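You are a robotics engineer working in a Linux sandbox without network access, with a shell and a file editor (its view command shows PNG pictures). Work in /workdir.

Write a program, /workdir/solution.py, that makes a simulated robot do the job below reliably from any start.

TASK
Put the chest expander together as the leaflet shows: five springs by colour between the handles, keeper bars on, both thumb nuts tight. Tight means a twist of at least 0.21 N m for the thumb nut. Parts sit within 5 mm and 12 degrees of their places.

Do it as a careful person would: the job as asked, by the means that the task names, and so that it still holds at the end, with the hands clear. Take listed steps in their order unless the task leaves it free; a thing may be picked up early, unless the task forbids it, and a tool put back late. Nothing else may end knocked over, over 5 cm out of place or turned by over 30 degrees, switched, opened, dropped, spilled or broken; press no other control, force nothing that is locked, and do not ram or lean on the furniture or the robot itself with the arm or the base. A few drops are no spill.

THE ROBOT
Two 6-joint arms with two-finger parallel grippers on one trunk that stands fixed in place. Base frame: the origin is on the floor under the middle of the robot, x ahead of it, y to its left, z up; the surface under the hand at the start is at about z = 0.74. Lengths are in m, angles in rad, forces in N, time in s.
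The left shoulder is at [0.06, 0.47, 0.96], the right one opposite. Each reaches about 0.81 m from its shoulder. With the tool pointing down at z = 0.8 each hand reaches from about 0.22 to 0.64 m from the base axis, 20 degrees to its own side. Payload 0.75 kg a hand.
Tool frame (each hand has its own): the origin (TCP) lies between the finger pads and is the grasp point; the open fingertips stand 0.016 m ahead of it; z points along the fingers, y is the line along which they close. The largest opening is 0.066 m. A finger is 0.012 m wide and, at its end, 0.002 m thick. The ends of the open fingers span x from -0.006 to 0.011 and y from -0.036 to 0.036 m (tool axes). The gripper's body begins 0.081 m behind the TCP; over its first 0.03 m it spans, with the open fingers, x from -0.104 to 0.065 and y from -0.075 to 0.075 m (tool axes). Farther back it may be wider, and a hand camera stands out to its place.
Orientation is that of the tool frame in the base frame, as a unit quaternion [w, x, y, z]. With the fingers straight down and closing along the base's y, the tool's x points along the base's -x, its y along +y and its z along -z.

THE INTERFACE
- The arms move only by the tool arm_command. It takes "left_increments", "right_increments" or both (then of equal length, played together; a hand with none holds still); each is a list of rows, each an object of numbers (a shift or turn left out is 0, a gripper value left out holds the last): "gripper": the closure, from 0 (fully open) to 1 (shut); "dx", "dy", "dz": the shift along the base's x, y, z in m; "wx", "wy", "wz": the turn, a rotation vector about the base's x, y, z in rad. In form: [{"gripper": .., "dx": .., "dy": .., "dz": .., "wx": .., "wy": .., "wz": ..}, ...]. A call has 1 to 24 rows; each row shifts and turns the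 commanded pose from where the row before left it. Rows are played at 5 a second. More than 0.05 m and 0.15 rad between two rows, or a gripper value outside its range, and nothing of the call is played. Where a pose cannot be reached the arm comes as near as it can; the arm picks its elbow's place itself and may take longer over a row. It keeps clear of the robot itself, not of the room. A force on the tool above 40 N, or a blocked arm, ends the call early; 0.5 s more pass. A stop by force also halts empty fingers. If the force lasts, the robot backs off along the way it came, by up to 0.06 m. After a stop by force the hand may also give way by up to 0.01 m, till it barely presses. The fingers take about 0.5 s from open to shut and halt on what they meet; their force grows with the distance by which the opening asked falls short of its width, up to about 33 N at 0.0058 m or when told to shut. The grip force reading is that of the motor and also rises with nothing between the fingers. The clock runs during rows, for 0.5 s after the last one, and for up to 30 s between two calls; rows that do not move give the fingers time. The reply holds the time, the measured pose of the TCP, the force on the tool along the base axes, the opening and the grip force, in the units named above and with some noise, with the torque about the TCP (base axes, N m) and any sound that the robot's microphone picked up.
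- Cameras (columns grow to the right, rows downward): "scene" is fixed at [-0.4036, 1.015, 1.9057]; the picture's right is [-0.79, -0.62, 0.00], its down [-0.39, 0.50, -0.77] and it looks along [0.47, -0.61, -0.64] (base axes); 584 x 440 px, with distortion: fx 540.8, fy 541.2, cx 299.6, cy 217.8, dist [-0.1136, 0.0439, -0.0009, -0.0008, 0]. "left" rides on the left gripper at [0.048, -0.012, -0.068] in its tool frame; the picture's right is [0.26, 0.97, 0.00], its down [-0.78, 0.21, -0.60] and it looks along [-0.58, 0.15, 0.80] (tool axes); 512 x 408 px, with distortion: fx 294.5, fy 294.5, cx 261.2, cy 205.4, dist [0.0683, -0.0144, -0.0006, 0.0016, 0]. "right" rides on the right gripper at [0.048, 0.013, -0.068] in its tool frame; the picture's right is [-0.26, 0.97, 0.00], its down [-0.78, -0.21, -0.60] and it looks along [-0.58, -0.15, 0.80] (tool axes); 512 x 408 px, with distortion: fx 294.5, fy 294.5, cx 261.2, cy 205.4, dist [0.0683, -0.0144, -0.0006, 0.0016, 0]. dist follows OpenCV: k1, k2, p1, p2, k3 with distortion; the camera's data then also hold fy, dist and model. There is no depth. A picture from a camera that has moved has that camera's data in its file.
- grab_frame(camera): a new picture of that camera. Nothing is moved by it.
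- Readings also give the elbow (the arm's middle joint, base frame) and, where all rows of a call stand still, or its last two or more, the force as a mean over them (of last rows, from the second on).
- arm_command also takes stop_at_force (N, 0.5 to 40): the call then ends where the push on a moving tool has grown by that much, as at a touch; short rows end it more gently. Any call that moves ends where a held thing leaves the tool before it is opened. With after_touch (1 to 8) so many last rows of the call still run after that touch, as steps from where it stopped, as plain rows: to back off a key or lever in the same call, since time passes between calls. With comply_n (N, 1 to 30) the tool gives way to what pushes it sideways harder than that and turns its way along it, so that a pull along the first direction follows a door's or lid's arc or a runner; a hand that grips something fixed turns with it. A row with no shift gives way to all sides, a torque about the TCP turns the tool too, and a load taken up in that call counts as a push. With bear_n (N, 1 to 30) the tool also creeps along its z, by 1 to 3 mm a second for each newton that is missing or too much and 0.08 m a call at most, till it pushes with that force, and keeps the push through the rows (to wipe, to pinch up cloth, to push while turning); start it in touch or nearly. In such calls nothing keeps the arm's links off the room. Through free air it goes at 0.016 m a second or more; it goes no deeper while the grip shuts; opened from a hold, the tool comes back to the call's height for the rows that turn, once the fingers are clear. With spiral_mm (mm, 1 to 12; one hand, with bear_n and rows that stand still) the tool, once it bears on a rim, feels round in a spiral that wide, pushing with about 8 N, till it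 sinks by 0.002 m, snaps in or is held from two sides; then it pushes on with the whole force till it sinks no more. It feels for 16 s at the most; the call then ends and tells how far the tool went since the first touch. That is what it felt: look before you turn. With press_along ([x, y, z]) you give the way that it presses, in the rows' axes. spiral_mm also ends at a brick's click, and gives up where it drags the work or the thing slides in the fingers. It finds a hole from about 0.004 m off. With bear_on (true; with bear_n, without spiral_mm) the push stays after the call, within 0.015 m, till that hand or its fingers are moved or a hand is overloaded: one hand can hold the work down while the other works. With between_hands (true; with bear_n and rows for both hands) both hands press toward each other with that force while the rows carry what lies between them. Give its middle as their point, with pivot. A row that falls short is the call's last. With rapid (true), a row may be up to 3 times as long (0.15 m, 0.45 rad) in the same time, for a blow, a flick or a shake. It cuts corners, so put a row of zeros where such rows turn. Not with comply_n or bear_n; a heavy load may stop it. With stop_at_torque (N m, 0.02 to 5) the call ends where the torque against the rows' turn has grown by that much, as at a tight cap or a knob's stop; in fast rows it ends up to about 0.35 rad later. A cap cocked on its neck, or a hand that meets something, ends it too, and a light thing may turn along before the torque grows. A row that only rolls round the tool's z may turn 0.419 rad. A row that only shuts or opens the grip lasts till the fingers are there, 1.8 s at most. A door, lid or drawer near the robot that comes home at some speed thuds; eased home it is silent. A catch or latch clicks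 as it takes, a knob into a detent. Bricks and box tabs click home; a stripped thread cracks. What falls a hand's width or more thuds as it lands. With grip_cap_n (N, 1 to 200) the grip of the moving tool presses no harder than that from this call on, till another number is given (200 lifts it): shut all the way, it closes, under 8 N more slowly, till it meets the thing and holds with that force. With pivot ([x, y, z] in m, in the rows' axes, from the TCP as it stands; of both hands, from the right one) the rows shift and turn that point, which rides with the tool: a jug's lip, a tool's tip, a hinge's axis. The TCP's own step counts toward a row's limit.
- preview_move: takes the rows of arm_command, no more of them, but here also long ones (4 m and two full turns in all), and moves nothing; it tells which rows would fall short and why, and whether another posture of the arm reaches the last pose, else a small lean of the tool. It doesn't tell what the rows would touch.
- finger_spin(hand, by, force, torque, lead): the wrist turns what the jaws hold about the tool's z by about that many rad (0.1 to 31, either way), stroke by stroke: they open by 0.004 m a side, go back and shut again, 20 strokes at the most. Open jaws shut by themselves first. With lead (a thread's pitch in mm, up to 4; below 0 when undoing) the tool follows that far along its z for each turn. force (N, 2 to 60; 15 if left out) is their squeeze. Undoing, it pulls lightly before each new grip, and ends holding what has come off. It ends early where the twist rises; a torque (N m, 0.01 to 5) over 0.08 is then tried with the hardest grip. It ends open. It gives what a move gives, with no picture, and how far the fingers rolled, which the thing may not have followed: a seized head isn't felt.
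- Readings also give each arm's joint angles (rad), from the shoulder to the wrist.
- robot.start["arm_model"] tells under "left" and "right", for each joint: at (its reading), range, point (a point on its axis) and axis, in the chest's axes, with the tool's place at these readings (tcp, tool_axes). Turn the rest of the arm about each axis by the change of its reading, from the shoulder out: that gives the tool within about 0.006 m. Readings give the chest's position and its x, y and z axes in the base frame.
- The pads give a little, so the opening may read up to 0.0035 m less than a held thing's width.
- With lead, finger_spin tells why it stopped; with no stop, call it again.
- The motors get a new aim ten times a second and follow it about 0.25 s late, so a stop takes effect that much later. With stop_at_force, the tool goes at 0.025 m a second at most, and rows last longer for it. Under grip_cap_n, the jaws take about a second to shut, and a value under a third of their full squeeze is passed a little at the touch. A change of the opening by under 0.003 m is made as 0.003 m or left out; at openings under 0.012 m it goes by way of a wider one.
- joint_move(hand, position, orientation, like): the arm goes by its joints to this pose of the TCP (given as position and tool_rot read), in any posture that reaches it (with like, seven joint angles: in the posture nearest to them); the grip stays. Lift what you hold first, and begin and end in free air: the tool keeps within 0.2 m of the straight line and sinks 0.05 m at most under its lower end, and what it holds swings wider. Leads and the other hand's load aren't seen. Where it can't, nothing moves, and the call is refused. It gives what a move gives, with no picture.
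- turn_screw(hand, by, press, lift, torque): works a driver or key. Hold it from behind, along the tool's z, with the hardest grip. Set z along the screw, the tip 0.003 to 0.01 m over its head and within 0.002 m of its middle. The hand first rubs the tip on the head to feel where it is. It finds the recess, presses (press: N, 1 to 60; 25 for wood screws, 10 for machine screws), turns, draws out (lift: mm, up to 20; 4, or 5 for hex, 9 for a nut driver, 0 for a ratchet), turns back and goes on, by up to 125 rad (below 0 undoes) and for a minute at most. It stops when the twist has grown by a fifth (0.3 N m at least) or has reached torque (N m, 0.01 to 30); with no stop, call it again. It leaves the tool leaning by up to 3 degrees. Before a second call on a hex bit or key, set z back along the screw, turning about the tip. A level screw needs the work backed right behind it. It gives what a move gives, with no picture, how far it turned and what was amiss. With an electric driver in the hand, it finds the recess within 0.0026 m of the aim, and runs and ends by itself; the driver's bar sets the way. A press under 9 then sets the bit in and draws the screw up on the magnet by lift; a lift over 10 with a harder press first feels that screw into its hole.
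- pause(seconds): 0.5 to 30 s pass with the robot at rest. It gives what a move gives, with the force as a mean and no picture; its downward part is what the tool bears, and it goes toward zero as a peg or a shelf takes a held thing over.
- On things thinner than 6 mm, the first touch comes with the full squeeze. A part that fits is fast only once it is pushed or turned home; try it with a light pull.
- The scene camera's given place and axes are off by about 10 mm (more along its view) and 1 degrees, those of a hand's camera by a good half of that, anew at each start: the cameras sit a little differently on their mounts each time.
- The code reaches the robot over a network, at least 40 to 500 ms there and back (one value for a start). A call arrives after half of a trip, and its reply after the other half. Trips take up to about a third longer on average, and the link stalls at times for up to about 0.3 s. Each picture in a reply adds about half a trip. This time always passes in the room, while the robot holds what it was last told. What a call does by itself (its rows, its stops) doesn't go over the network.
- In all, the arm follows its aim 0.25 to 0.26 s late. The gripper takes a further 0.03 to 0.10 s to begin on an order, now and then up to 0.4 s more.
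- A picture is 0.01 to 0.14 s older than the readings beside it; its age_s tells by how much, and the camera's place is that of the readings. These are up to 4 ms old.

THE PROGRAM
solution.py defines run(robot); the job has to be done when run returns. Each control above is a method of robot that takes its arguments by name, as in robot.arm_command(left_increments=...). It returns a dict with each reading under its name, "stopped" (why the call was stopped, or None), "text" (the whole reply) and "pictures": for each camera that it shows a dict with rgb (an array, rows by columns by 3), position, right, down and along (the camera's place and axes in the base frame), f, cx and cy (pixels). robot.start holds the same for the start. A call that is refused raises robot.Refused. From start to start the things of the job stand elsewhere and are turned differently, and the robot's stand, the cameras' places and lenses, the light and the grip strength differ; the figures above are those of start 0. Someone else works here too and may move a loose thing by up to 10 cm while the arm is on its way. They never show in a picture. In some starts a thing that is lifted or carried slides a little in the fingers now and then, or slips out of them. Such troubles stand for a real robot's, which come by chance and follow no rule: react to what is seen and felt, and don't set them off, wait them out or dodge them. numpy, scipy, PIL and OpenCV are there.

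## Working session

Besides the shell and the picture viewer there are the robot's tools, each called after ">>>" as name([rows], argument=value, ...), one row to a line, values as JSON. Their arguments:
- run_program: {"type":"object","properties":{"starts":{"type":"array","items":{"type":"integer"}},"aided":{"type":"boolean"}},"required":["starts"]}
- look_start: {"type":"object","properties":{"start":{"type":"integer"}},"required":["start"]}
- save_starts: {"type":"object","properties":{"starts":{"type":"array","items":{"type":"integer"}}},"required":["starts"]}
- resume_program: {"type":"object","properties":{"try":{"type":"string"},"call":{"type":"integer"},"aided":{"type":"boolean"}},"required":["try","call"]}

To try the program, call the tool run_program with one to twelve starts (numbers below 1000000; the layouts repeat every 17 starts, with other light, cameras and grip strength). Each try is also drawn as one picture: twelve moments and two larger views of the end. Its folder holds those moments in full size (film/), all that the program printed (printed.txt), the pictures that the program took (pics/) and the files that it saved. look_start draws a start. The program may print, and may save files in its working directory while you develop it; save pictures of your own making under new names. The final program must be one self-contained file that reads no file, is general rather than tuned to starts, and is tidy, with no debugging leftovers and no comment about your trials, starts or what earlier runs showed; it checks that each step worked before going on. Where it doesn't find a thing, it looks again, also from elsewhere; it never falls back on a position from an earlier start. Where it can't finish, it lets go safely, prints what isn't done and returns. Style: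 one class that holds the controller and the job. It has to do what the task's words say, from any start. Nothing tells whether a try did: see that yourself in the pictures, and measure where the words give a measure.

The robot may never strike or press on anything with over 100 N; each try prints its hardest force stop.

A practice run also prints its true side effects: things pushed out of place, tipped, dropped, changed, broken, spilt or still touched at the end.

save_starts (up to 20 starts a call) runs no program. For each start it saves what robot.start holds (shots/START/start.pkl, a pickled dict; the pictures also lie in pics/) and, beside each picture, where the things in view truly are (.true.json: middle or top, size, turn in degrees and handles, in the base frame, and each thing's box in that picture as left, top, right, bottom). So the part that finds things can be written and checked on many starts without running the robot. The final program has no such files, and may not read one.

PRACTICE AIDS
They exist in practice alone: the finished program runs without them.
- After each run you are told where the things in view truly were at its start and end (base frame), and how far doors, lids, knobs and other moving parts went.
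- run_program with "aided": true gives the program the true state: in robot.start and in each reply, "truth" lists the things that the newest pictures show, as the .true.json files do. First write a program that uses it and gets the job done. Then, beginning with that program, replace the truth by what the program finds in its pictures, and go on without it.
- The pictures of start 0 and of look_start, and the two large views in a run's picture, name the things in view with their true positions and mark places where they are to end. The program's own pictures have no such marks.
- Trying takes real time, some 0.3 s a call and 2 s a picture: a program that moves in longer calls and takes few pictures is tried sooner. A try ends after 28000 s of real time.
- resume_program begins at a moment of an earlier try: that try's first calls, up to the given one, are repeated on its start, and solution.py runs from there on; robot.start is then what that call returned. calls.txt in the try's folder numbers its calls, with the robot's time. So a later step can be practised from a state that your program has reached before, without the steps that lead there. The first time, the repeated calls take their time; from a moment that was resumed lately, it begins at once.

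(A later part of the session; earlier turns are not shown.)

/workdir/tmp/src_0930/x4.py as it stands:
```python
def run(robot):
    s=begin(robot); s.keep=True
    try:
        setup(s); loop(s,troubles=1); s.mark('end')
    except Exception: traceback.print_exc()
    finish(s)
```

```bash
cd /workdir; cat src/f_job.py
```

```text
    # -------------------------------------------------------------- handles, springs and keepers

    def watch(self, arm):
        """Points an arm's camera along the springs, from beyond the pegs of its handle."""
        handle = arm.handle.pose
        pose = self.viewpoint(arm, carry(handle, (0, 0, 0.02)), 0.2, yaw_of(handle) + np.pi, (0.4, 0.25))
        if pose is None:
            raise RuntimeError("the handle is out of reach")
        if np.abs(twist(inverse(pose) @ self.tool(arm)) / ([0.015] * 3 + [0.1] * 3)).max() > 1:
            self.travel(arm, pose)

    def inspect(self, *parts):
        """Looks at both handles and at these parts from both ends of the expander."""
        unseen = self.handles + list(parts)
        for arm in self.arms:
            self.watch(arm)
            self.grip(arm, self.OPEN)
            self.look(arm, *self.handles, *parts)
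            unseen = [part for part in unseen if id(part) not in self.view.fits]
        self.miss_parts(unseen)

    @staticmethod
    def miss_parts(parts):
        for part in parts:
            part.missing = not part.holder
        if parts:
            raise RuntimeError(f"a {parts[0].name} cannot be made out")

    def facing(self):
        """The second handle's place."""
        return self.level(self.handles[0].pose) @ flat(0.24, 0, 0, np.pi)

    def pegs(self, spring):
        """Where the spring's eyes belong: right, then left."""
        y = 0.028 * (self.springs.index(spring) - 2)
        return np.array([carry(arm.handle.pose, (0, arm.side * y, 0.01125)) for arm in (self.right, self.left)])

    def span(self, spring):
        """By how much the spring's pegs are farther apart than its eyes."""
        return np.linalg.norm(np.diff(self.pegs(spring), axis=0)) - 0.24

    def mismatch(self):
        """How far the pegs are from a spring's length apart; sideways counts half."""
        second, place = self.handles[1].pose, self.facing()
        return max(*[abs(self.span(spring)) for spring in self.springs], np.linalg.norm((second - place)[:3, 3]) / 2,
                   0.02 * abs(wrap(yaw_of(second) - yaw_of(place))))

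    def seat(self, part):
        """The part's pose in the finished expander."""
        if part in self.springs:
            right, left = self.pegs(part)
            return flat(*(left + right) / 2, np.arctan2(*(left - right)[1::-1]))
        lot, height = (self.keepers, 0.0125) if part in self.keepers else (self.nuts, 0.022)
        return self.level(self.handles[lot.index(part)].pose) @ flat(0, 0, height)

    def is_seated(self, part):
        """Whether a part is on its pegs; a nut may still be high on its stud."""
        if part not in self.parts:
            return True
        if part.pose is None or part.holder:
            return False
        if part in self.springs:
            eyes = carry(part.pose, EYES)
            return min(np.linalg.norm(order - self.pegs(part), axis=1).max() for order in (eyes, eyes[::-1])) < 0.005
        if part in self.nuts:
            x, y, z = (inverse(self.seat(part)) @ part.pose)[:3, 3]
            return np.hypot(x, y) < 0.004 and z < 0.0098
        return self.off(part, self.seat(part)) < 0.004

    def way_to_seat(self, part, arm):
        """The way for an arm to take a part straight to its seat: nuts held upright, springs by their right end."""
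        seat = self.seat(part)

        def suits(hold, end):
            if part in self.springs:
                return (inverse(seat) @ end @ hold.pose)[0, 3] < 0
            return not hold.lean and (part in self.keepers or not hold.tilt)

        return self.best_way(part, seat, [arm], suits)

    def in_the_way(self, part):
        work = self.footprint([SimpleNamespace(model=WHOLE)], [self.site])
        return (self.footprint([part], margin=0.01) & work).any()

    def park(self, part, arm):
        spot = self.parking(part, arm)
        self.bring(part, lambda: spot, arm)

    def mate(self, part, arm, marks, entry, depth, bite):
        """Picks a part and lowers it over its pegs, from the entry's height over its seat to the depth, bite by bite."""
        way, other = self.way_to_seat(part, arm), self.other(arm)
        if way is None:
            raise RuntimeError("it is out of reach")
        turned = inverse(self.seat(part)) @ way.goal
        handles, seen = (arm.handle, (other if part in self.springs else arm).handle), set()
        self.pick(part, way)
        self.watch(other)

        def goal(rise):
            return self.carrying(arm, self.seat(part) @ turned, rise)

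        def gaps():
            return carry(self.place(part), marks) - carry(self.seat(part) @ turned, marks)

        def observe(what):
            seen.discard(id(part))
            self.check_hold(arm, handles[0])
            seen.update(self.view.fits)
            self.look(other, part, handles[1])
            seen.update(self.view.fits)
            self.report(what, part, mm(gaps()).ravel(), six(part.pose @ arm.hold.pose))
            self.miss_parts([thing for thing in (part, *handles) if id(thing) not in seen])
            if abs(self.tool(arm)[2, 2]) < 0.85 or abs(part.pose[1, 2]) > 0.35:
                raise RuntimeError("it sits askew in the hand")
            if part in self.springs and abs(self.span(part)) > 0.003:
                raise RuntimeError("the handles have shifted")

        self.travel(arm, goal(entry + 0.02), pace=0.6)
        for _ in range(4):
            observe("over")
            self.move(arm, goal(entry + 0.007), pace=0.5)
            for _ in range(3):
                self.settle(arm, goal(entry + 0.003), 0.001, carry(part.pose, marks), tries=6)
                observe("hover")
                if np.linalg.norm(gaps()[:, :2], axis=1).max() < 0.0017:
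                    break
            self.settle(arm, goal(entry + 0.003), 0.0007, carry(part.pose, marks), 0.002)
            aside = np.eye(4)
            for k in range(8):
                target = max(depth, min(gaps()[:, 2].mean(), entry) - bite)
                self.nudge(arm, aside @ goal(target), carry(part.pose, marks), touch=True, pace=0.1)
                height = gaps()[:, 2].mean()
                self.report("lowered", part, mm(gaps()).ravel(), self.reply[arm.name + "_contact_force"])
                if height < depth + 0.003:
                    break
                if height > target + 0.6 * bite:
                    aside = frame(turn((0, 0, 2.4 * k))[0] * 0.0004 * np.sqrt(k))
                    self.settle(arm, aside @ goal(height + 0.002), 0.0007, carry(part.pose, marks), tries=4)
            self.doubt[part.at, part.at] += self.slid(part, 0.5)
            observe("down")
            if np.linalg.norm(gaps()[:, :2], axis=1).max() < 0.004 and gaps()[:, 2].max() < depth + 0.0043 and (
                    part in self.springs or self.place(part)[2, 2] > 0.99):
                return
            self.move(arm, raised(self.tool(arm), entry + 0.012 - gaps()[:, 2].min()), pace=0.4)
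        raise RuntimeError("it does not go on")

    def put_on(self, part, arm, marks, entry):
        self.mate(part, arm, marks, entry, 0.002, 0.006)
        self.let_go(arm)
        part.missing = not self.look(arm, part, *self.handles)
        self.report("sits", part, six(inverse(self.seat(part)) @ part.pose), self.is_seated(part), mm(self.mismatch()))

    def put_spring(self, spring):
        self.put_on(spring, self.right, EYES, 0.023 if spring is self.springs[2] else 0.012)

    def put_keeper(self, arm):
        """Puts a keeper bar on, if all springs prove to be on. What is then fixed needs no place of its own."""
        if all(keeper in self.parts for keeper in self.keepers):
            self.inspect(*self.springs)
            self.report("inspected", arm.keeper, [self.is_seated(spring) for spring in self.springs])
            if not all(map(self.is_seated, self.springs)):
                raise RuntimeError("a spring is off its pegs")
        if not self.is_seated(arm.keeper):
            self.put_on(arm.keeper, arm, HOLES, 0.0205)
        if arm.keeper.missing or not self.is_seated(arm.keeper):
            raise RuntimeError("it does not lie on its pegs")
        self.parts.remove(arm.keeper)
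        arm.handle.model = self.barred
        if self.other(arm).keeper not in self.parts:
            self.table &= ~self.footprint(self.springs, margin=0.02)
            self.parts = [part for part in self.parts if part not in self.springs]

    # -------------------------------------------------------------------------------- the nuts

    def start_nut(self, arm):
        """Sets a nut on its stud and gives it a first turn while pressing."""
        self.mate(arm.nut, arm, np.zeros((1, 3)), 0.0115, 0.0055, 0.003)
        self.hand_over(arm.nut, None)
        arm.part = None
        if self.tool(arm)[2, 2] < -0.995:
            self.roll(arm, min(self.wound(arm) + 2.9, 2.0), 0.25, stop_at_torque=0.15)
        self.rise(arm)
        self.shake([arm.handle], 0.002)
        self.shake([arm.nut], 0.002, 0.002)
        arm.nut.missing = not self.look(arm, arm.nut, arm.handle)
        self.report("started", arm.nut, six(inverse(self.seat(arm.nut)) @ arm.nut.pose))

    def steady(self, arm):
        """Holds a handle by its grip, so that the other hand can turn a nut against it."""
        way = self.best_way(arm.handle, arm.handle.pose, [arm], lambda hold, end: not hold.tilt and not hold.lean)
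        if way is None:
            raise RuntimeError("the handle is out of reach")
        self.grasp(arm.handle, way)
        arm.part = None
        self.relax(arm)

    def tie(self, arm):
        """Tells the filter that a nut sits upright on its stud."""
        def expect():
            rates = self.place_rates(arm.nut) - self.place_rates(arm.handle)
            return inverse(arm.handle.pose) @ arm.nut.pose, adjoint(inverse(arm.nut.pose)) @ rates

        pose = expect()[0]
        self.fuse(expect, flat(0, 0, pose[2, 3], yaw_of(pose)), spread(1 / 0.0003, 1 / 0.0003, 0, 1 / 0.01, 1 / 0.01, 0))

    def jostle(self, arm, held=False):
        """Allows for a nut and its handle having moved together; while held, the nut has followed the fingers."""
        shift = frame((carry(self.tool(arm), self.NUT) - arm.nut.pose[:3, 3]) * (held, held, 0))
        arm.nut.pose, arm.handle.pose = shift @ arm.nut.pose, shift @ arm.handle.pose
        self.shake([arm.nut], 0.003, 0.0015)
        self.shake([arm.handle], 0.003)
        self.tie(arm)

    def see_nut(self, arm):
        """Looks at a nut on its stud. Gives its height over the seat."""
        if not self.look(arm, arm.nut, arm.handle):
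            self.miss_parts([arm.nut, arm.handle])
        self.tie(arm)
        return (arm.nut.pose - self.seat(arm.nut))[2, 3]

    def nut_pose(self, arm, yaw):
        """The tool pose for turning a nut, with the fingertips clear of the keeper."""
        x, y, z = self.seat(arm.nut)[:3, 3]
        return downward((x, y, max(z, arm.nut.pose[2, 3])), yaw) @ frame(-self.NUT)

    def take_nut(self, arm, wound, force):
        """Winds the open hand back, centres it on the nut and shuts it. Gives the nut's height."""
        self.roll(arm, self.wound(arm) - wound)
        height = self.see_nut(arm)
        goal = self.nut_pose(arm, yaw_of(self.tool(arm)))
        self.settle(arm, goal, 0.0012, tries=6)
        self.relax(arm)
        self.report("take", arm.nut, mm(height), mm(carry(inverse(self.tool(arm)), arm.nut.pose[:3, 3])), six(arm.handle.pose), self.lap())
        if np.linalg.norm(self.miss(arm, goal)) > 0.005:
            raise RuntimeError("the fingers do not get to it")
        self.grip(arm, 0.0, grip_cap_n=force)
        if not 0.021 < arm.width < 0.03:
            raise RuntimeError("the fingers missed it")
        return height

    def leave_nut(self, arm):
        self.jostle(arm, held=True)
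        self.release(arm)

    def run_down(self, arm):
        """Turns a nut stroke by stroke with a light grip until it bears on the keeper. Keeps the stud in its place."""
        home, low = self.level(arm.handle.pose), 0
        for _ in range(14):
            height = self.take_nut(arm, 2.9, 20)
            aside = carry(inverse(home), carry(self.tool(arm), self.NUT))[1]
            shift = -aside * home[:3, 1] * (abs(aside) > 0.004) - (0, 0, 0.003 * (height > 0.0063))
            if shift.any():
                self.nudge(arm, frame(shift) @ self.tool(arm), touch=True, pace=0.5)
            stopped = self.roll(arm, self.wound(arm) + 2.9, 0.25, stop_at_torque=0.07)
            self.report("stroke", arm.nut, mm(shift), mm(self.miss(arm, self.nut_pose(arm, 0))), self.wound(arm), arm.width, self.tq(arm))
            if stopped:
                self.relax(self.other(arm))
            self.leave_nut(arm)
            low += height < 0.0015
            if stopped and height < 0.0025 or low > 2:
                return
        raise RuntimeError("it does not run down")

    def skew(self, arm):
        """How far the other handle's stud lies beside the middle line of an arm's handle."""
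        return (inverse(self.level(self.place(arm.handle))) @ self.place(self.other(arm).handle))[1, 3]

    def square(self, arm, skew):
        """Takes up the play of the eyes, which sets the handles parallel. The first nut to be tight also fixes
        the angle of the springs, so until then the holding hand steers that angle to the given skew."""
        other = self.other(arm)
        push = self.place(other.handle)[:3, 0] * (0.008 if other.tight else -0.008)
        for _ in range(2):
            self.nudge(other, frame(push) @ self.tool(other), touch=True, pace=0.4)
            self.report("drawn", arm.nut, six(self.place(other.handle)), mm(self.miss(arm, self.nut_pose(arm, 0))), self.reply[other.name + "_contact_force"], self.reply[arm.name + "_contact_force"])
        for _ in range(0 if other.tight else 4):
            self.look(other, other.handle)
            self.jostle(arm, held=True)
            self.see_nut(arm)
            self.report("skew", arm.nut, mm(self.skew(arm)), mm(self.skew(other)), mm(carry(inverse(self.tool(arm)), arm.nut.pose[:3, 3])))
            if id(arm.handle) not in self.view.fits or abs(self.skew(arm) - skew) < 0.0012:
                break
            self.roll(other, np.clip((skew - self.skew(arm)) / 0.325, -0.1, 0.1), 0.03)

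    def inch(self, arm):
        """Turns the wrist on by a little and gives its motor's torque."""
        self.roll(arm, 0.06, still=2)
        return -chain(arm, arm.joints)[0][:3, 2] @ self.reply[arm.name + "_moment"]

    def tighten(self, arm, skew):
        """Backs a nut off, squares the expander and turns the nut in until the twist is ample or the fingers slip."""
        self.take_nut(arm, 1.0, 200)
        self.roll(arm, -1.1, 0.15)
        arm.tight = False
        self.square(arm, skew)
        readings, twists = [self.inch(arm)], np.zeros(1)
        while len(readings) < 50 and arm.width > 0.021 and twists.max() < 1.7 * self.TWIST and (twists > 0.8 * self.TWIST).sum() < 10:
            readings.append(self.inch(arm))
            twists = np.convolve(np.array(readings) - arm.drag, np.ones(3) / 3)
        self.report("tightened", arm.nut, arm.drag, np.round(readings, 2), twists.max(), self.wound(arm), arm.width)
        self.leave_nut(arm)
        arm.tight = self.see_nut(arm) < 0.003 and twists.max() > 1.2 * self.TWIST

    def fasten(self, arm):
        """Runs a started nut down and tightens it. If that leaves the expander out of square, it tightens anew."""
        other, skew = self.other(arm), 0.0
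        for _ in range(3):
            self.steady(other)
            yaw = yaw_of(arm.handle.pose) + np.pi
            self.travel(arm, raised(self.nut_pose(arm, yaw), 0.02))
            self.grip(arm, 0.048)
            arm.drag = arm.drag or np.mean([self.inch(arm) for _ in range(10)])
            self.jostle(arm)
            self.see_nut(arm)
            self.move(arm, raised(self.nut_pose(arm, yaw), 0.003), pace=0.5)
            if not arm.tight:
                self.run_down(arm)
            self.tighten(arm, skew)
            self.rise(other)
            self.rise(arm)
            self.shake([other.handle], 0.003)
            self.jostle(arm)
            self.inspect()
            self.report("square", arm.nut, mm(self.skew(arm)), mm(self.skew(other)), mm(self.span(self.springs[2])), arm.tight)
            if not arm.tight:
                raise RuntimeError("it does not get tight")
            if max(abs(self.skew(arm)), abs(self.skew(other))) < 0.003:
                return
            skew -= 0.7 * self.skew(arm)

    # --------------------------------------------------------------------------------- the job

    def plan(self):
        """Finds all parts, chooses where to build and gives each arm the handle, keeper and nut of its end."""
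        self.survey()
        self.site = self.choose_site()
        self.handles.sort(key=lambda handle: handle.pose[1, 3])
        for lot in (self.keepers, self.nuts):
            lot.sort(key=lambda part: -self.distance(self.right, part.pose[:2, 3]))
        for arm, handle, keeper, nut in zip(self.arms, self.handles, self.keepers, self.nuts):
            arm.handle, arm.keeper, arm.nut = handle, keeper, nut

    def steps(self):
        """The steps that are not done, as names and actions, in the leaflet's order."""
        first, second = self.handles
        start = self.site @ flat(0.12, 0, 0, np.pi)
        bare = all(keeper in self.parts for keeper in self.keepers)
        loose = [k for k in (2, 1, 3, 0, 4) if bare and not self.is_seated(self.springs[k])]
        if len(loose) == 5 and self.off(first, start) > 0.015:
            yield "the first handle", partial(self.bring, first, lambda: start, self.left)
        if loose and self.mismatch() > (0.0017 if len(loose) == 5 else 0.0024):
            yield "the second handle", partial(self.bring, second, self.facing, self.right, 0.0007, True)
        for arm in self.arms:
            for part in (arm.keeper, arm.nut):
                if not self.is_seated(part) and (loose and self.in_the_way(part) or not self.way_to_seat(part, arm)):
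                    yield f"fetching the {arm.name} {part.name}", partial(self.park, part, arm)
        for k in loose:
            yield f"spring {k + 1} ({self.springs[k].name})", partial(self.put_spring, self.springs[k])
        for arm in self.arms:
            if arm.keeper in self.parts:
                yield f"the {arm.name} keeper bar", partial(self.put_keeper, arm)
        for arm in self.arms:
            if not arm.tight and not self.is_seated(arm.nut):
                yield f"putting on the {arm.name} thumb nut", partial(self.start_nut, arm)
            if not arm.tight:
                yield f"tightening the {arm.name} thumb nut", partial(self.fasten, arm)

    def empty_hands(self):
        """Brings both hands up, open and empty; what they hold is laid down."""
        for arm in self.arms:
            self.rise(arm)
            part = arm.part
            if part and arm.width < arm.hold.width - 0.006:
                self.hand_over(part, None)
                arm.part, part.missing = None, True
            elif part:
                home = self.slot() if part in self.springs else part.home
                home = min(self.alike(part, home), key=lambda pose: strain(arm, self.carrying(arm, pose)))
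                self.lay(arm, lambda: home)
            if arm.width < self.OPEN - 0.004:
                self.grip(arm, self.OPEN)

    def slot(self):
        """A free place on the rails of the spring board."""
        slots = [self.boards[1].pose @ flat(0, 0.042 * k, 0.01925) for k in range(-2, 3)]
        others = np.array([spring.pose[:3, 3] for spring in self.springs if spring.pose is not None and not spring.holder])
        return max(slots, key=lambda slot: np.linalg.norm(others - slot[:3, 3], axis=1).min())

    def next_step(self):
        """Finds whatever has gone missing and does the first step that is not done."""
        self.empty_hands()
        if self.site is None:
            self.plan()
        for part in self.parts:
            if part.pose is None or part.missing:
                self.find(part)
        self.undone = dict(self.steps())
        for name, action in list(self.undone.items())[:1]:
            print("Next:", name)
            action()

    def work(self):
        troubles = []
        for _ in range(80):
            if self.undone and len(troubles) < 15:
                self.attempt(self.next_step, troubles)
        for action in (self.empty_hands, self.empty_hands, partial(self.rest, self.left), partial(self.rest, self.right)):
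            self.attempt(action, troubles)
        print("Not done: " + ", ".join(self.undone) if self.undone else "The chest expander is put together.")

    def attempt(self, action, troubles):
        try:
            action()
        except (RuntimeError, self.robot.Refused) as trouble:
            troubles.append(trouble)
            print("Trouble:", trouble)
```

```bash
cd /workdir; cat src/z_dev.py src/x4.py build.py t15.py t14.py t11.py; ls runs | tail -30
```

```text
import pickle, time, traceback, builtins
_log=open('log.txt','w') if __name__!='dev' else None
def print(*a):
    builtins.print(*a,file=_log,flush=True)
T0=time.time()
np.set_printoptions(suppress=True, linewidth=220)
def overlay(job,view,scale=1):
    im=cv2.resize(np.clip(view.image,0,255).astype(np.uint8),None,fx=scale,fy=scale,interpolation=cv2.INTER_CUBIC)
    job.stage(view)
    for p in job.parts:
        if p.pose is None: continue
        T=inverse(job.camera(view.arm))@job.place(p); ch=outline(p.model,inverse(T)[:3,3]); P=carry(T,p.model.points[ch]); P=P[job.in_sight(view,P,view.things)]
        for u in project(view,P): im[min(int((u[1]+.5)*scale),im.shape[0]-1),min(int((u[0]+.5)*scale),im.shape[1]-1)]=(0,255,0) if id(p) in view.fits else (255,0,255)
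    return im
def mm(x): return (np.asarray(x)*1e3).round(1)
def six(T): t=twist(T); return np.r_[t[:3]*1e3,np.degrees(t[3:])].round(1)
class Dev(Expander):
    calls=0; looks=0; moves=None; keep=True
    def __init__(s,robot):
        super().__init__(robot); s._models=[p.model for p in s.parts]+[s.barred]
    def state(s):
        d={k:v for k,v in s.__dict__.items() if k not in('robot','view','moves','reply','_models','keep','undone','start0','limit')}
        import io
        f=io.BytesIO(); p=pickle.Pickler(f); big={id(q):('model',i) for i,q in enumerate(s._models)}; big.update({id(a.grid):('grid',i) for i,a in enumerate(s.arms)})
        p.persistent_id=lambda o: big.get(id(o)); p.dump(d); return f.getvalue()
    def restore(s,b):
        import io
        u=pickle.Unpickler(io.BytesIO(b)); u.persistent_load=lambda k: s._models[k[1]] if k[0]=='model' else s.arms[k[1]].grid
        s.__dict__.update(u.load())
    def call(s,control,**a):
        s.calls+=1; r=super().call(control,**a)
        if s.moves is None: s.moves=[]
        s.moves.append(dict(call=s.calls,control=control,stopped=r['stopped'],**{a.name:dict(q=a.joints,aim=a.aim,bias=a.bias,F=r[a.name+'_contact_force'],M=r[a.name+'_moment'],part=bool(a.part)) for a in s.arms}))
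        if r['stopped']: print('  STOP',s.calls,r['stopped'][:200])
        if 'sound' in r['text'].lower() or 'heard' in r['text'].lower(): print('  SOUND',s.calls,[l for l in r['text'].split('\n') if 'sound' in l.lower() or 'heard' in l.lower()])
        return r
    def drive(s,arm,target,*a,**k):
        q0=arm.joints; ok=super().drive(arm,target,*a,**k)
        if s.moves is None: s.moves=[]
        s.moves.append(dict(h=arm.name,q0=q0,q=arm.joints,aim=arm.aim,target=target,a=a,bias=arm.bias,band=arm.band,k=k,F=s.reply[arm.name+'_contact_force']))
        return ok
    def develop(s,arm,picture):
        s.calls+=1; s.looks+=1
        if s.keep: pickle.dump(dict(state=s.state(),arm=arm.name,picture=picture),open(f'L{s.calls:04d}.pkl','wb'))
        return super().develop(arm,picture)
    def study(s,v,wanted=()):
        ok=super().study(v,wanted)
        print(f'   L{s.calls}',v.arm.name[0],'ok' if ok else 'FAIL',' '.join(f"{'*' if p in wanted else ''}{p.name[:2]}"+(f"{v.fits[id(p)].support*100:.0f}/{getattr(v.fits[id(p)],'level','n')}" if id(p) in v.fits else '--') for p in s.parts if id(p) in v.fits or p in wanted))
        cv2.imwrite(f'L{s.calls:04d}.jpg',overlay(s,v)[...,::-1],[1,92]); return ok
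    def report(s,what,part,*a): print(s.calls,what,part.name,*a)
    limit=4500
    def next_step(s):
        if time.time()-T0>s.limit: raise TimeoutError('dev limit')
        s.mark(str(s.calls)); finish(s); print('STEP',s.lap()); super().next_step()
    def plan(s):
        super().plan(); print('site',six(s.site)); cv2.imwrite('map.png',draw_map(s)[...,::-1])
    def tq(s,arm): return round(-float(chain(arm,arm.joints)[0][:3,2]@s.reply[arm.name+'_moment']),3)
    def lap(s): return f"t {s.reply['clock']:.0f} wall {time.time()-T0:.0f}"
    def mark(s,name):
        pickle.dump(dict(state=s.state(),start={k:v for k,v in s.start0.items() if k!='truth'}),open(f'M_{name}.pkl','wb')); print('MARK',name,s.calls,'t',s.reply['clock'])
def begin(robot,resume=None,cls=None):
    cls=cls or Dev
    if resume:
        d=pickle.load(open(resume,'rb')); job=cls(SimpleNamespace(start=d['start'])); job.restore(d['state']); job.robot=robot; job.start0=d['start']
        job.call('pause',seconds=0.5)
    else:
        job=cls(robot); job.start0=robot.start; pickle.dump(robot.start,open('start.pkl','wb'))
    return job
def finish(job): pickle.dump(job.moves,open('moves.pkl','wb'))

def draw_map(s,extra=()):
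    im=np.zeros(s.table.shape+(3,),np.uint8); im[s.table]=(120,120,120); im[s.footprint(s.boards)]=(200,180,130); im[s.footprint([p for p in s.parts if p not in s.boards and not p.holder])]=(255,60,60)
    for e in extra: im[e]=(60,200,255)
    for a in s.arms: cv2.circle(im,tuple(np.rint((a.points[1][:2]-MAP_CORNER)/MAP_PITCH).astype(int)),int(0.595/MAP_PITCH),(0,255,0),1)
    return im.transpose(1,0,2)[::-1,::-1]
def load(run,n,cls=None):
    d=pickle.load(open(f'{run}/L{n:04d}.pkl','rb')); s=(cls or Dev)(SimpleNamespace(start=pickle.load(open(run+'/start.pkl','rb')))); s.restore(d['state']); s.keep=False
    arm=s.left if d['arm']=='left' else s.right
    return s,Expander.develop(s,arm,d['picture'])
def run(robot):
    s=begin(robot); s.keep=True
    try: s.work()
    except Exception: traceback.print_exc()
    s.mark('end'); finish(s); builtins.print('UNDONE',list(s.undone),s.lap())
import sys
def build(files,out):
    open(out,'w').write(''.join(open('src/'+f).read() for f in files))
if __name__=='__main__':
    import glob,os
    core=sorted(os.path.basename(f) for f in glob.glob('src/[a-f]_*.py'))
    build(core,'core.py'); build(core+['z_dev.py'],'dev.py')
    if len(sys.argv)>1: build(core+sys.argv[1:],'solution.py')
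import sys,pickle,numpy as np
from dev import *
print=builtins.print
run='runs/022_start'+sys.argv[1]; name=sys.argv[2]; a,b=map(int,sys.argv[3:5])
s=Dev(SimpleNamespace(start=pickle.load(open(run+'/start.pkl','rb')))); arm=getattr(s,name)
mv=[m for m in pickle.load(open(run+'/moves.pkl','rb')) if 'call' in m]
last=None;n=0
for m in mv:
    d=m[name]; A,B=chain(arm,d['aim'])[0],chain(arm,d['q'])[0]; n-=1
    if a<=m['call']<=b and (last is None or np.abs(d['q']-last).max()>0.25 or m['stopped'] or n>0):
        r=twist(A@inverse(B))[3:]
        print(m['call'],'S'+m['stopped'][14:40] if m['stopped'] else ' ',np.rint(B[:3,3]*1e3).astype(int),int(np.degrees(yaw_of(B))),'dp',np.rint((A-B)[:3,3]*1e3).astype(int),'dr',np.rint(r*1e3).astype(int),'tool',np.rint(B[:3,:3].T@r*1e3).astype(int)[:2]); last=d['q']
        if m['stopped']: n=3
import sys,glob,pickle
from dev import *
run=sys.argv[1]; a,b,st=map(int,sys.argv[2:5])
s=Dev(SimpleNamespace(start=pickle.load(open(run+'/start.pkl','rb'))))
for f in [f for f in sorted(glob.glob(run+'/L*.pkl')) if a<=int(f[-8:-4])<=b][::st]:
    d=pickle.load(open(f,'rb')); s.restore(d['state'])
    o=[f[-8:-4],d['arm'][0]]
    for arm in s.arms: o+=[np.rint(arm.offsets*1e3).astype(int),np.rint(np.sqrt(np.diag(s.doubt)[arm.at_offsets])*1e3).astype(int).max()]
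    for h in s.handles: o+=[six(s.level(s.place(h)))[[0,1,2,5]],np.degrees(s.place(h)[2,:2]).round(1)] if h.pose is not None else []
    builtins.print(*o)
import pickle,numpy as np,sys
from dev import *
run=sys.argv[1]; a,b=map(int,sys.argv[2:4])
d=pickle.load(open(run+'/M_end.pkl','rb')); s=Dev(SimpleNamespace(start=d['start'])); s.restore(d['state'])
m=pickle.load(open(run+'/moves.pkl','rb'))
import builtins
def pos(arm,q):
    arm.joints=q; T=s.tool(arm); return np.r_[T[:3,3]*1e3,np.degrees(yaw_of(T))].round(0).astype(int)
for r in m:
    if 'call' in r and a<=r['call']<=b:
        o=[]
        for arm in s.arms:
            e=r[arm.name]; o+= [pos(arm,e['q']),np.rint((e['aim']-e['q'])*1e3).astype(int),np.rint(e['F']).astype(int)]
        builtins.print(r['call'],r['control'][:3],'S' if r['stopped'] else ' ',*o)
builtins.print([mm(a.bias) for a in s.arms],[mm(a.band) for a in s.arms])
009_start0
009_start1
009_start2
009_start4
009_start7
009_start9
010_start0
011_start0
012_start0
013_start0
014_start0
015_start0
016_start0
017_start0
018_start0
019_start0
020_start0
021_start0
022_start1
022_start10
022_start11
022_start12
022_start2
022_start3
022_start4
022_start5
022_start6
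022_start7
022_start8
022_start9
```

```bash
cd /workdir; grep -v "^   L" runs/022_start4/log.txt | grep -v MARK | cut -c1-200 | head -120
```

```text
STEP t 0 wall 1
site [356. 100. 740.   0.   0.  90.]
Next: the first handle
52 gripped handle 23.2 [-0.5  0.6  0.8 -0.2 -0.3 -0.1]
58 held handle 23.2 [ 0.9  0.2 -0.7  0.1  0.   0.1]
60 laid handle [ 0.5 -0.7  2.3 -0.5  0.5 -0. ] [-4.3, 3.9, 1.9]
66 lies handle [ 1.3 -0.2 -0.1  0.  -0.  -0. ]
STEP t 100 wall 93
Next: the second handle
66 stopover handle left [352.  12. 740.   0.   0. 150.] 0 0
78 gripped handle 23.2 [ 0.3  0.3 -0.5 -0.5  0.2 -0.3]
86 held handle 23.2 [-0.7  0.2  0.3  0.4 -0.4  0.3]
88 laid handle [-0.1  0.1  1.5 -0.   0.2  0.2] [-4.4, 6.7, 3.0]
94 lies handle [-0.7  0.3  0.  -0.1 -0.1  0.3]
STEP t 141 wall 123
Next: the second handle
110 gripped handle 23.2 [-0.9  0.5  0.7  0.1  0.3  0.1]
116 held handle 23.2 [-0.7 -0.1  1.6 -0.7  3.   0.1]
125 laid handle [ 0.  -0.6  3.3 -0.  -0.2  0. ] [1.0, 1.8, -2.7]
131 lies handle [ 0.3 -0.4 -0.   0.  -0.1 -0.1]
STEP t 194 wall 160
Next: fetching the left keeper bar
131 stopover keeper bar left [ 536.  248.  740.   -0.   -0. -120.] 0 -0.28
Trouble: the left hand cannot reach [0.63 0.43 0.78]
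STEP t 201 wall 165
Next: fetching the left keeper bar
Trouble: a keeper bar is out of reach
STEP t 201 wall 165
Next: fetching the left keeper bar
Trouble: a keeper bar is out of reach
STEP t 201 wall 165
Next: fetching the left keeper bar
Trouble: a keeper bar is out of reach
STEP t 201 wall 165
Next: fetching the left keeper bar
Trouble: a keeper bar is out of reach
STEP t 201 wall 166
Next: fetching the left keeper bar
Trouble: a keeper bar is out of reach
STEP t 201 wall 166
Next: fetching the left keeper bar
Trouble: a keeper bar is out of reach
STEP t 201 wall 166
Next: fetching the left keeper bar
Trouble: a keeper bar is out of reach
STEP t 201 wall 166
Next: fetching the left keeper bar
Trouble: a keeper bar is out of reach
STEP t 201 wall 166
Next: fetching the left keeper bar
Trouble: a keeper bar is out of reach
STEP t 201 wall 166
Next: fetching the left keeper bar
Trouble: a keeper bar is out of reach
STEP t 201 wall 166
Next: fetching the left keeper bar
Trouble: a keeper bar is out of reach
STEP t 201 wall 166
Next: fetching the left keeper bar
Trouble: a keeper bar is out of reach
STEP t 201 wall 166
Next: fetching the left keeper bar
Trouble: a keeper bar is out of reach
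STEP t 201 wall 166
Next: fetching the left keeper bar
Trouble: a keeper bar is out of reach
Not done: fetching the left keeper bar, fetching the right keeper bar, fetching the right thumb nut, spring 3 (red spring), spring 2 (blue spring), spring 4 (blue spring), spring 1 (yellow spring), sp
```

```bash
cd /workdir; grep -v "^   L" runs/022_start9/log.txt | grep -v MARK | cut -c1-200 | tail -60; ls runs/022_start9 | grep -v "^L" | head -60
```

```text
660 lowered keeper bar [ 1.2  1.3 21.   1.2  1.3 20.9] [-4.6, -6.4, 17.4]
665 lowered keeper bar [ 2.   2.2 21.4  2.1  2.3 21.1] [-6.3, -6.3, 13.6]
670 lowered keeper bar [ 0.7 -0.1 15.3  0.7 -0.2 15.6] [-2.0, -1.4, 2.9]
671 lowered keeper bar [ 0.9  1.7 11.4  0.9  1.7 11.4] [2.6, 1.0, 4.0]
672 lowered keeper bar [0.4 0.7 6.1 0.4 0.6 6.1] [0.8, 0.0, 1.7]
673 lowered keeper bar [0.3 0.3 3.2 0.3 0.3 3.3] [1.8, 0.6, 2.5]
675 held keeper bar 19.2 [-0.5  0.5  0.   2.2  1.7 -0. ]
677 down keeper bar [ 0.3 -0.6  1.5  0.4 -0.9  3.1] [-0.5  0.5 -0.   2.2  1.8 -0. ]
683 sits keeper bar [-0.6 -0.1  1.2  0.   1.2  0.2] True 0.5
STEP t 1020 wall 895
Next: putting on the left thumb nut
695 gripped thumb nut 26.2 [ 0.9 -0.3 -0.9  0.1 -0.5  0.2]
703 held thumb nut 26.2 [-0.1 -0.2  0.6  0.1  1.3 -0.2]
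705 over thumb nut [-0.   1.4 31.4] [-0.1 -0.2  0.6  0.1  1.3 -0.2]
710 held thumb nut 26.2 [-0.2 -0.2  0.7  0.1  1.4 -0.2]
712 hover thumb nut [ 0.5 -0.7 12. ] [-3.   0.   2.6  0.1  3.3 -0.2]
717 lowered thumb nut [-1.   0.8  7.4] [-7.2, 8.1, 2.4]
719 held thumb nut 25.2 [-2.1 -0.1  1.2  0.3  2.3 -0.3]
721 down thumb nut [0.2 1.3 7.4] [-2.3 -0.   1.6  0.2  2.2 -0.4]
727 started thumb nut [-1.5 -0.5  7.4 -0.8  3.1 61.1]
STEP t 1083 wall 986
Next: putting on the left thumb nut
746 gripped thumb nut 27.1 [ 0.1 -0.2 -1.3  0.3  0.1 -0.1]
752 held thumb nut 27.1 [ 0.1  0.1  1.4 -0.  -1.1  0.1]
754 over thumb nut [-0.2  0.7 29.1] [ 0.1  0.1  1.4 -0.  -1.1  0.1]
758 held thumb nut 27.1 [ 0.   0.1  1.5 -0.1 -1.   0.1]
760 hover thumb nut [ 0.3  0.2 13.7] [ 0.   0.1  1.5 -0.1 -1.   0.1]
761 lowered thumb nut [ 0.6 -0.9 11.2] [0.7, -1.1, 3.2]
763 lowered thumb nut [ 1.3 -1.3  9.7] [0.3, -2.4, 2.4]
764 lowered thumb nut [ 1.2 -1.2  9.2] [0.8, -0.8, 2.8]
766 lowered thumb nut [-0.6  0.8  9.8] [-1.5, 0.8, 3.7]
767 lowered thumb nut [0.1 0.8 7.3] [-1.0, 2.8, 3.5]
769 held thumb nut 27.1 [ 0.   0.1  1.6  0.1 -1.5  0.1]
771 down thumb nut [0.2 1.3 7.9] [ 0.5 -0.   0.8  0.  -1.4  0.1]
777 started thumb nut [-1.3 -0.5  7.9  0.  -1.7 60.2]
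STEP t 1152 wall 1071
Trouble: a thumb nut is not to be seen
STEP t 1241 wall 1137
Trouble: a thumb nut is not to be seen
STEP t 1304 wall 1187
Trouble: a thumb nut is not to be seen
STEP t 1367 wall 1239
Trouble: a thumb nut is not to be seen
STEP t 1430 wall 1285
Trouble: a thumb nut is not to be seen
STEP t 1493 wall 1332
Trouble: a thumb nut is not to be seen
STEP t 1556 wall 1377
Trouble: a thumb nut is not to be seen
STEP t 1619 wall 1417
Trouble: a thumb nut is not to be seen
STEP t 1682 wall 1458
Trouble: a thumb nut is not to be seen
STEP t 1744 wall 1502
Trouble: a thumb nut is not to be seen
STEP t 1807 wall 1546
Trouble: a thumb nut is not to be seen
STEP t 1870 wall 1584
Trouble: a thumb nut is not to be seen
Not done: putting on the left thumb nut, tightening the left thumb nut, putting on the right thumb nut, tightening the right thumb nut
M_0.pkl
M_1004.pkl
M_102.pkl
M_1040.pkl
M_1076.pkl
M_1112.pkl
M_1148.pkl
M_1184.pkl
M_133.pkl
M_164.pkl
M_194.pkl
M_209.pkl
M_233.pkl
M_270.pkl
M_296.pkl
M_329.pkl
M_378.pkl
M_425.pkl
M_468.pkl
M_515.pkl
M_567.pkl
M_623.pkl
M_683.pkl
M_70.pkl
M_727.pkl
M_777.pkl
M_824.pkl
M_860.pkl
M_896.pkl
M_932.pkl
M_96.pkl
M_968.pkl
M_end.pkl
calls.txt
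film
film.png
log.txt
map.png
moves.pkl
pics
printed.txt
solution.py
start.pkl
```

```bash
cd /workdir; grep -n -A14 "^721 down" runs/022_start9/log.txt | cut -c1-200; grep -n -A40 "^771 down" runs/022_start9/log.txt | cut -c1-200; cat mont.py; ls runs/022_start9/L07*.jpg
```

```text
316:721 down thumb nut [0.2 1.3 7.4] [-2.3 -0.   1.6  0.2  2.2 -0.4]
317-   L727 l FAIL *ha79/0 *th--
318-727 started thumb nut [-1.5 -0.5  7.4 -0.8  3.1 61.1]
319-MARK 727 727 t 1083.3
320-STEP t 1083 wall 986
321-   L732 l ok be100/0 ha85/0 *th85/3
322-Next: putting on the left thumb nut
323-   L735 l ok ha89/0 *th80/0
324-   L738 l ok ha73/0 ha84/0 *th67/0
325-746 gripped thumb nut 27.1 [ 0.1 -0.2 -1.3  0.3  0.1 -0.1]
326-   L752 l ok *ha95/0 *th75/0
327-752 held thumb nut 27.1 [ 0.1  0.1  1.4 -0.  -1.1  0.1]
328-   L754 r FAIL ha95/0 *ha76/0 *th--
329-754 over thumb nut [-0.2  0.7 29.1] [ 0.1  0.1  1.4 -0.  -1.1  0.1]
330-   L758 l ok *ha91/0 *th79/0
342:771 down thumb nut [0.2 1.3 7.9] [ 0.5 -0.   0.8  0.  -1.4  0.1]
343-   L777 l FAIL *ha75/0 *th--
344-777 started thumb nut [-1.3 -0.5  7.9  0.  -1.7 60.2]
345-MARK 777 777 t 1152.0
346-STEP t 1152 wall 1071
347-   L782 l FAIL be99/0 ha86/0 *th--
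348-   L784 l FAIL be99/0 ha87/0 *th--
349-   L787 l FAIL be100/0 ha74/0 *th--
350-   L790 l FAIL be100/0 *th--
351-   L793 l FAIL be100/0 *th--
352-   L796 l FAIL be99/0 ha89/0 *th--
353-   L799 l FAIL *th--
354-   L802 l FAIL be100/0 *th--
355-   L805 l FAIL be100/0 *th--
356-   L809 r FAIL da98/0 ha85/0 *th--
357-   L812 r FAIL da97/0 *th--
358-   L815 r FAIL ha87/0 *th--
359-   L818 r FAIL da97/0 *th--
360-   L821 r FAIL *th--
361-   L824 r FAIL da97/0 *th--
362-Trouble: a thumb nut is not to be seen
363-MARK 824 824 t 1241.0
364-STEP t 1241 wall 1137
365-   L827 l FAIL be100/0 *th--
366-   L830 l FAIL be100/0 *th--
367-   L833 l FAIL be100/0 ha89/0 *th--
368-   L836 l FAIL *th--
369-   L839 l FAIL be100/0 *th--
370-   L842 l FAIL be100/0 *th--
371-   L845 r FAIL da98/0 ha93/0 *th--
372-   L848 r FAIL da97/0 *th--
373-   L851 r FAIL da98/0 ha85/0 *th--
374-   L854 r FAIL da98/0 *th--
375-   L857 r FAIL *th--
376-   L860 r FAIL *th--
377-Trouble: a thumb nut is not to be seen
378-MARK 860 860 t 1304.2
379-STEP t 1304 wall 1187
380-   L863 l FAIL be100/0 *th--
381-   L866 l FAIL be100/0 *th--
382-   L869 l FAIL be99/0 ha89/0 *th--
import sys
from PIL import Image
def mont(files,out,cols=3,scale=1.0,rot=False,crop=None):
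    ims=[Image.open(f).convert('RGB') for f in files]
    if crop: ims=[i.crop(crop) for i in ims]
    if rot: ims=[i.rotate(180) for i in ims]
    ims=[i.resize((int(i.width*scale),int(i.height*scale)),Image.LANCZOS) for i in ims]
    w=max(i.width for i in ims);h=max(i.height for i in ims)
    rows=(len(ims)+cols-1)//cols
    M=Image.new('RGB',(w*cols,h*rows))
    for k,i in enumerate(ims): M.paste(i,((k%cols)*w,(k//cols)*h))
    M.save(out)
if __name__=='__main__':
    import argparse
    p=argparse.ArgumentParser();p.add_argument('files',nargs='+');p.add_argument('-o',default='tmp/m.png');p.add_argument('-c',type=int,default=3);p.add_argument('-s',type=float,default=1);p.add_argument('-r',action='store_true');p.add_argument('--crop',type=int,nargs=4)
    a=p.parse_args();mont(a.files,a.o,a.c,a.s,a.r,a.crop)
runs/022_start9/L0703.jpg
runs/022_start9/L0705.jpg
runs/022_start9/L0710.jpg
runs/022_start9/L0712.jpg
runs/022_start9/L0719.jpg
runs/022_start9/L0721.jpg
runs/022_start9/L0727.jpg
runs/022_start9/L0732.jpg
runs/022_start9/L0735.jpg
runs/022_start9/L0738.jpg
runs/022_start9/L0752.jpg
runs/022_start9/L0754.jpg
runs/022_start9/L0758.jpg
runs/022_start9/L0760.jpg
runs/022_start9/L0769.jpg
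runs/022_start9/L0771.jpg
runs/022_start9/L0777.jpg
runs/022_start9/L0782.jpg
runs/022_start9/L0784.jpg
runs/022_start9/L0787.jpg
runs/022_start9/L0790.jpg
runs/022_start9/L0793.jpg
runs/022_start9/L0796.jpg
runs/022_start9/L0799.jpg
```

```bash
cd /workdir; R=runs/022_start9; python3 mont.py $R/L0719.jpg $R/L0727.jpg $R/L0732.jpg $R/L0769.jpg $R/L0771.jpg $R/L0777.jpg $R/L0782.jpg $R/L0787.jpg $R/L0796.jpg -c 3; python3 t11.py $R 765 778; tail -25 $R/printed.txt | cut -c1-300
```

```text
765 arm   [340  74 798 120] [  1 -21 -15  -4  11   6] [ 7 -8 -5] [ 335 -221  875  -91] [  4  -2  29   7 -62 -16] [ 1  1 -1]
766 arm   [339  75 795 120] [  1  10 -17  -6   5   8] [-2  1  4] [ 335 -221  875  -91] [  4  -2  29   7 -62 -16] [ 0  1 -1]
767 arm   [340  75 793 120] [  1   6 -13  -7   3  13] [-1  3  4] [ 335 -221  875  -91] [  4  -2  29   7 -62 -16] [ 0  1 -1]
768 pau   [339  75 793 120] [  1   6 -15  -7   4  13] [-1  2  2] [ 335 -221  875  -91] [  4  -2  29   7 -62 -16] [ 0  0 -1]
770 pau   [339  75 793 120] [  1   6 -15  -7   4  11] [-1  1  3] [ 335 -221  875  -91] [  4  -2  29   7 -62 -16] [0 1 0]
772 arm   [339  77 791   6] [  4  -7   6 -12 -31   6] [-7  8  3] [ 335 -221  875  -91] [  4  -2  29   7 -62 -16] [ 1  0 -1]
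773 arm   [338  77 794   6] [  3 -10   0 -13 -20  13] [-8 10  0] [ 335 -221  875  -91] [  4  -2  29   7 -62 -16] [1 0 0]
774 arm   [337  77 794   6] [  3 -10   0 -16 -22  13] [-5  7  2] [ 335 -221  875  -91] [  4  -2  29   7 -62 -16] [ 0  1 -1]
775 arm   [335  78 842   6] [  1 -34   2 -10 -24  13] [ 0  0 -5] [ 335 -221  875  -91] [  4  -2  29   7 -62 -16] [ 0  0 -1]
776 pau   [335  78 842   6] [  1 -34   2 -10 -24  13] [ 0  0 -6] [ 335 -221  875  -90] [  4  -2  29   7 -62 -14] [ 0  2 -1]
778 arm   [335  78 843   6] [  1 -34   4 -10 -28  13] [ 1  0 -4] [ 335 -221  875  -90] [  4  -2  29   7 -62 -14] [ 0  2 -1]
[array([ 1.5, -3.2, -2.1,  0.2, -3.7, -0.4]), array([ 10.8,  -1.7,  26.8, -23.6, -30.6,  21.7])] [array([5.9, 6.5, 8.5, 1.5, 2.6, 4.6]), array([2.8, 6.5, 5.5, 1.7, 1.5, 2.8])]
UNDONE ['putting on the left thumb nut', 'tightening the left thumb nut', 'putting on the right thumb nut', 'tightening the right thumb nut'] t 1938 wall 1625
```

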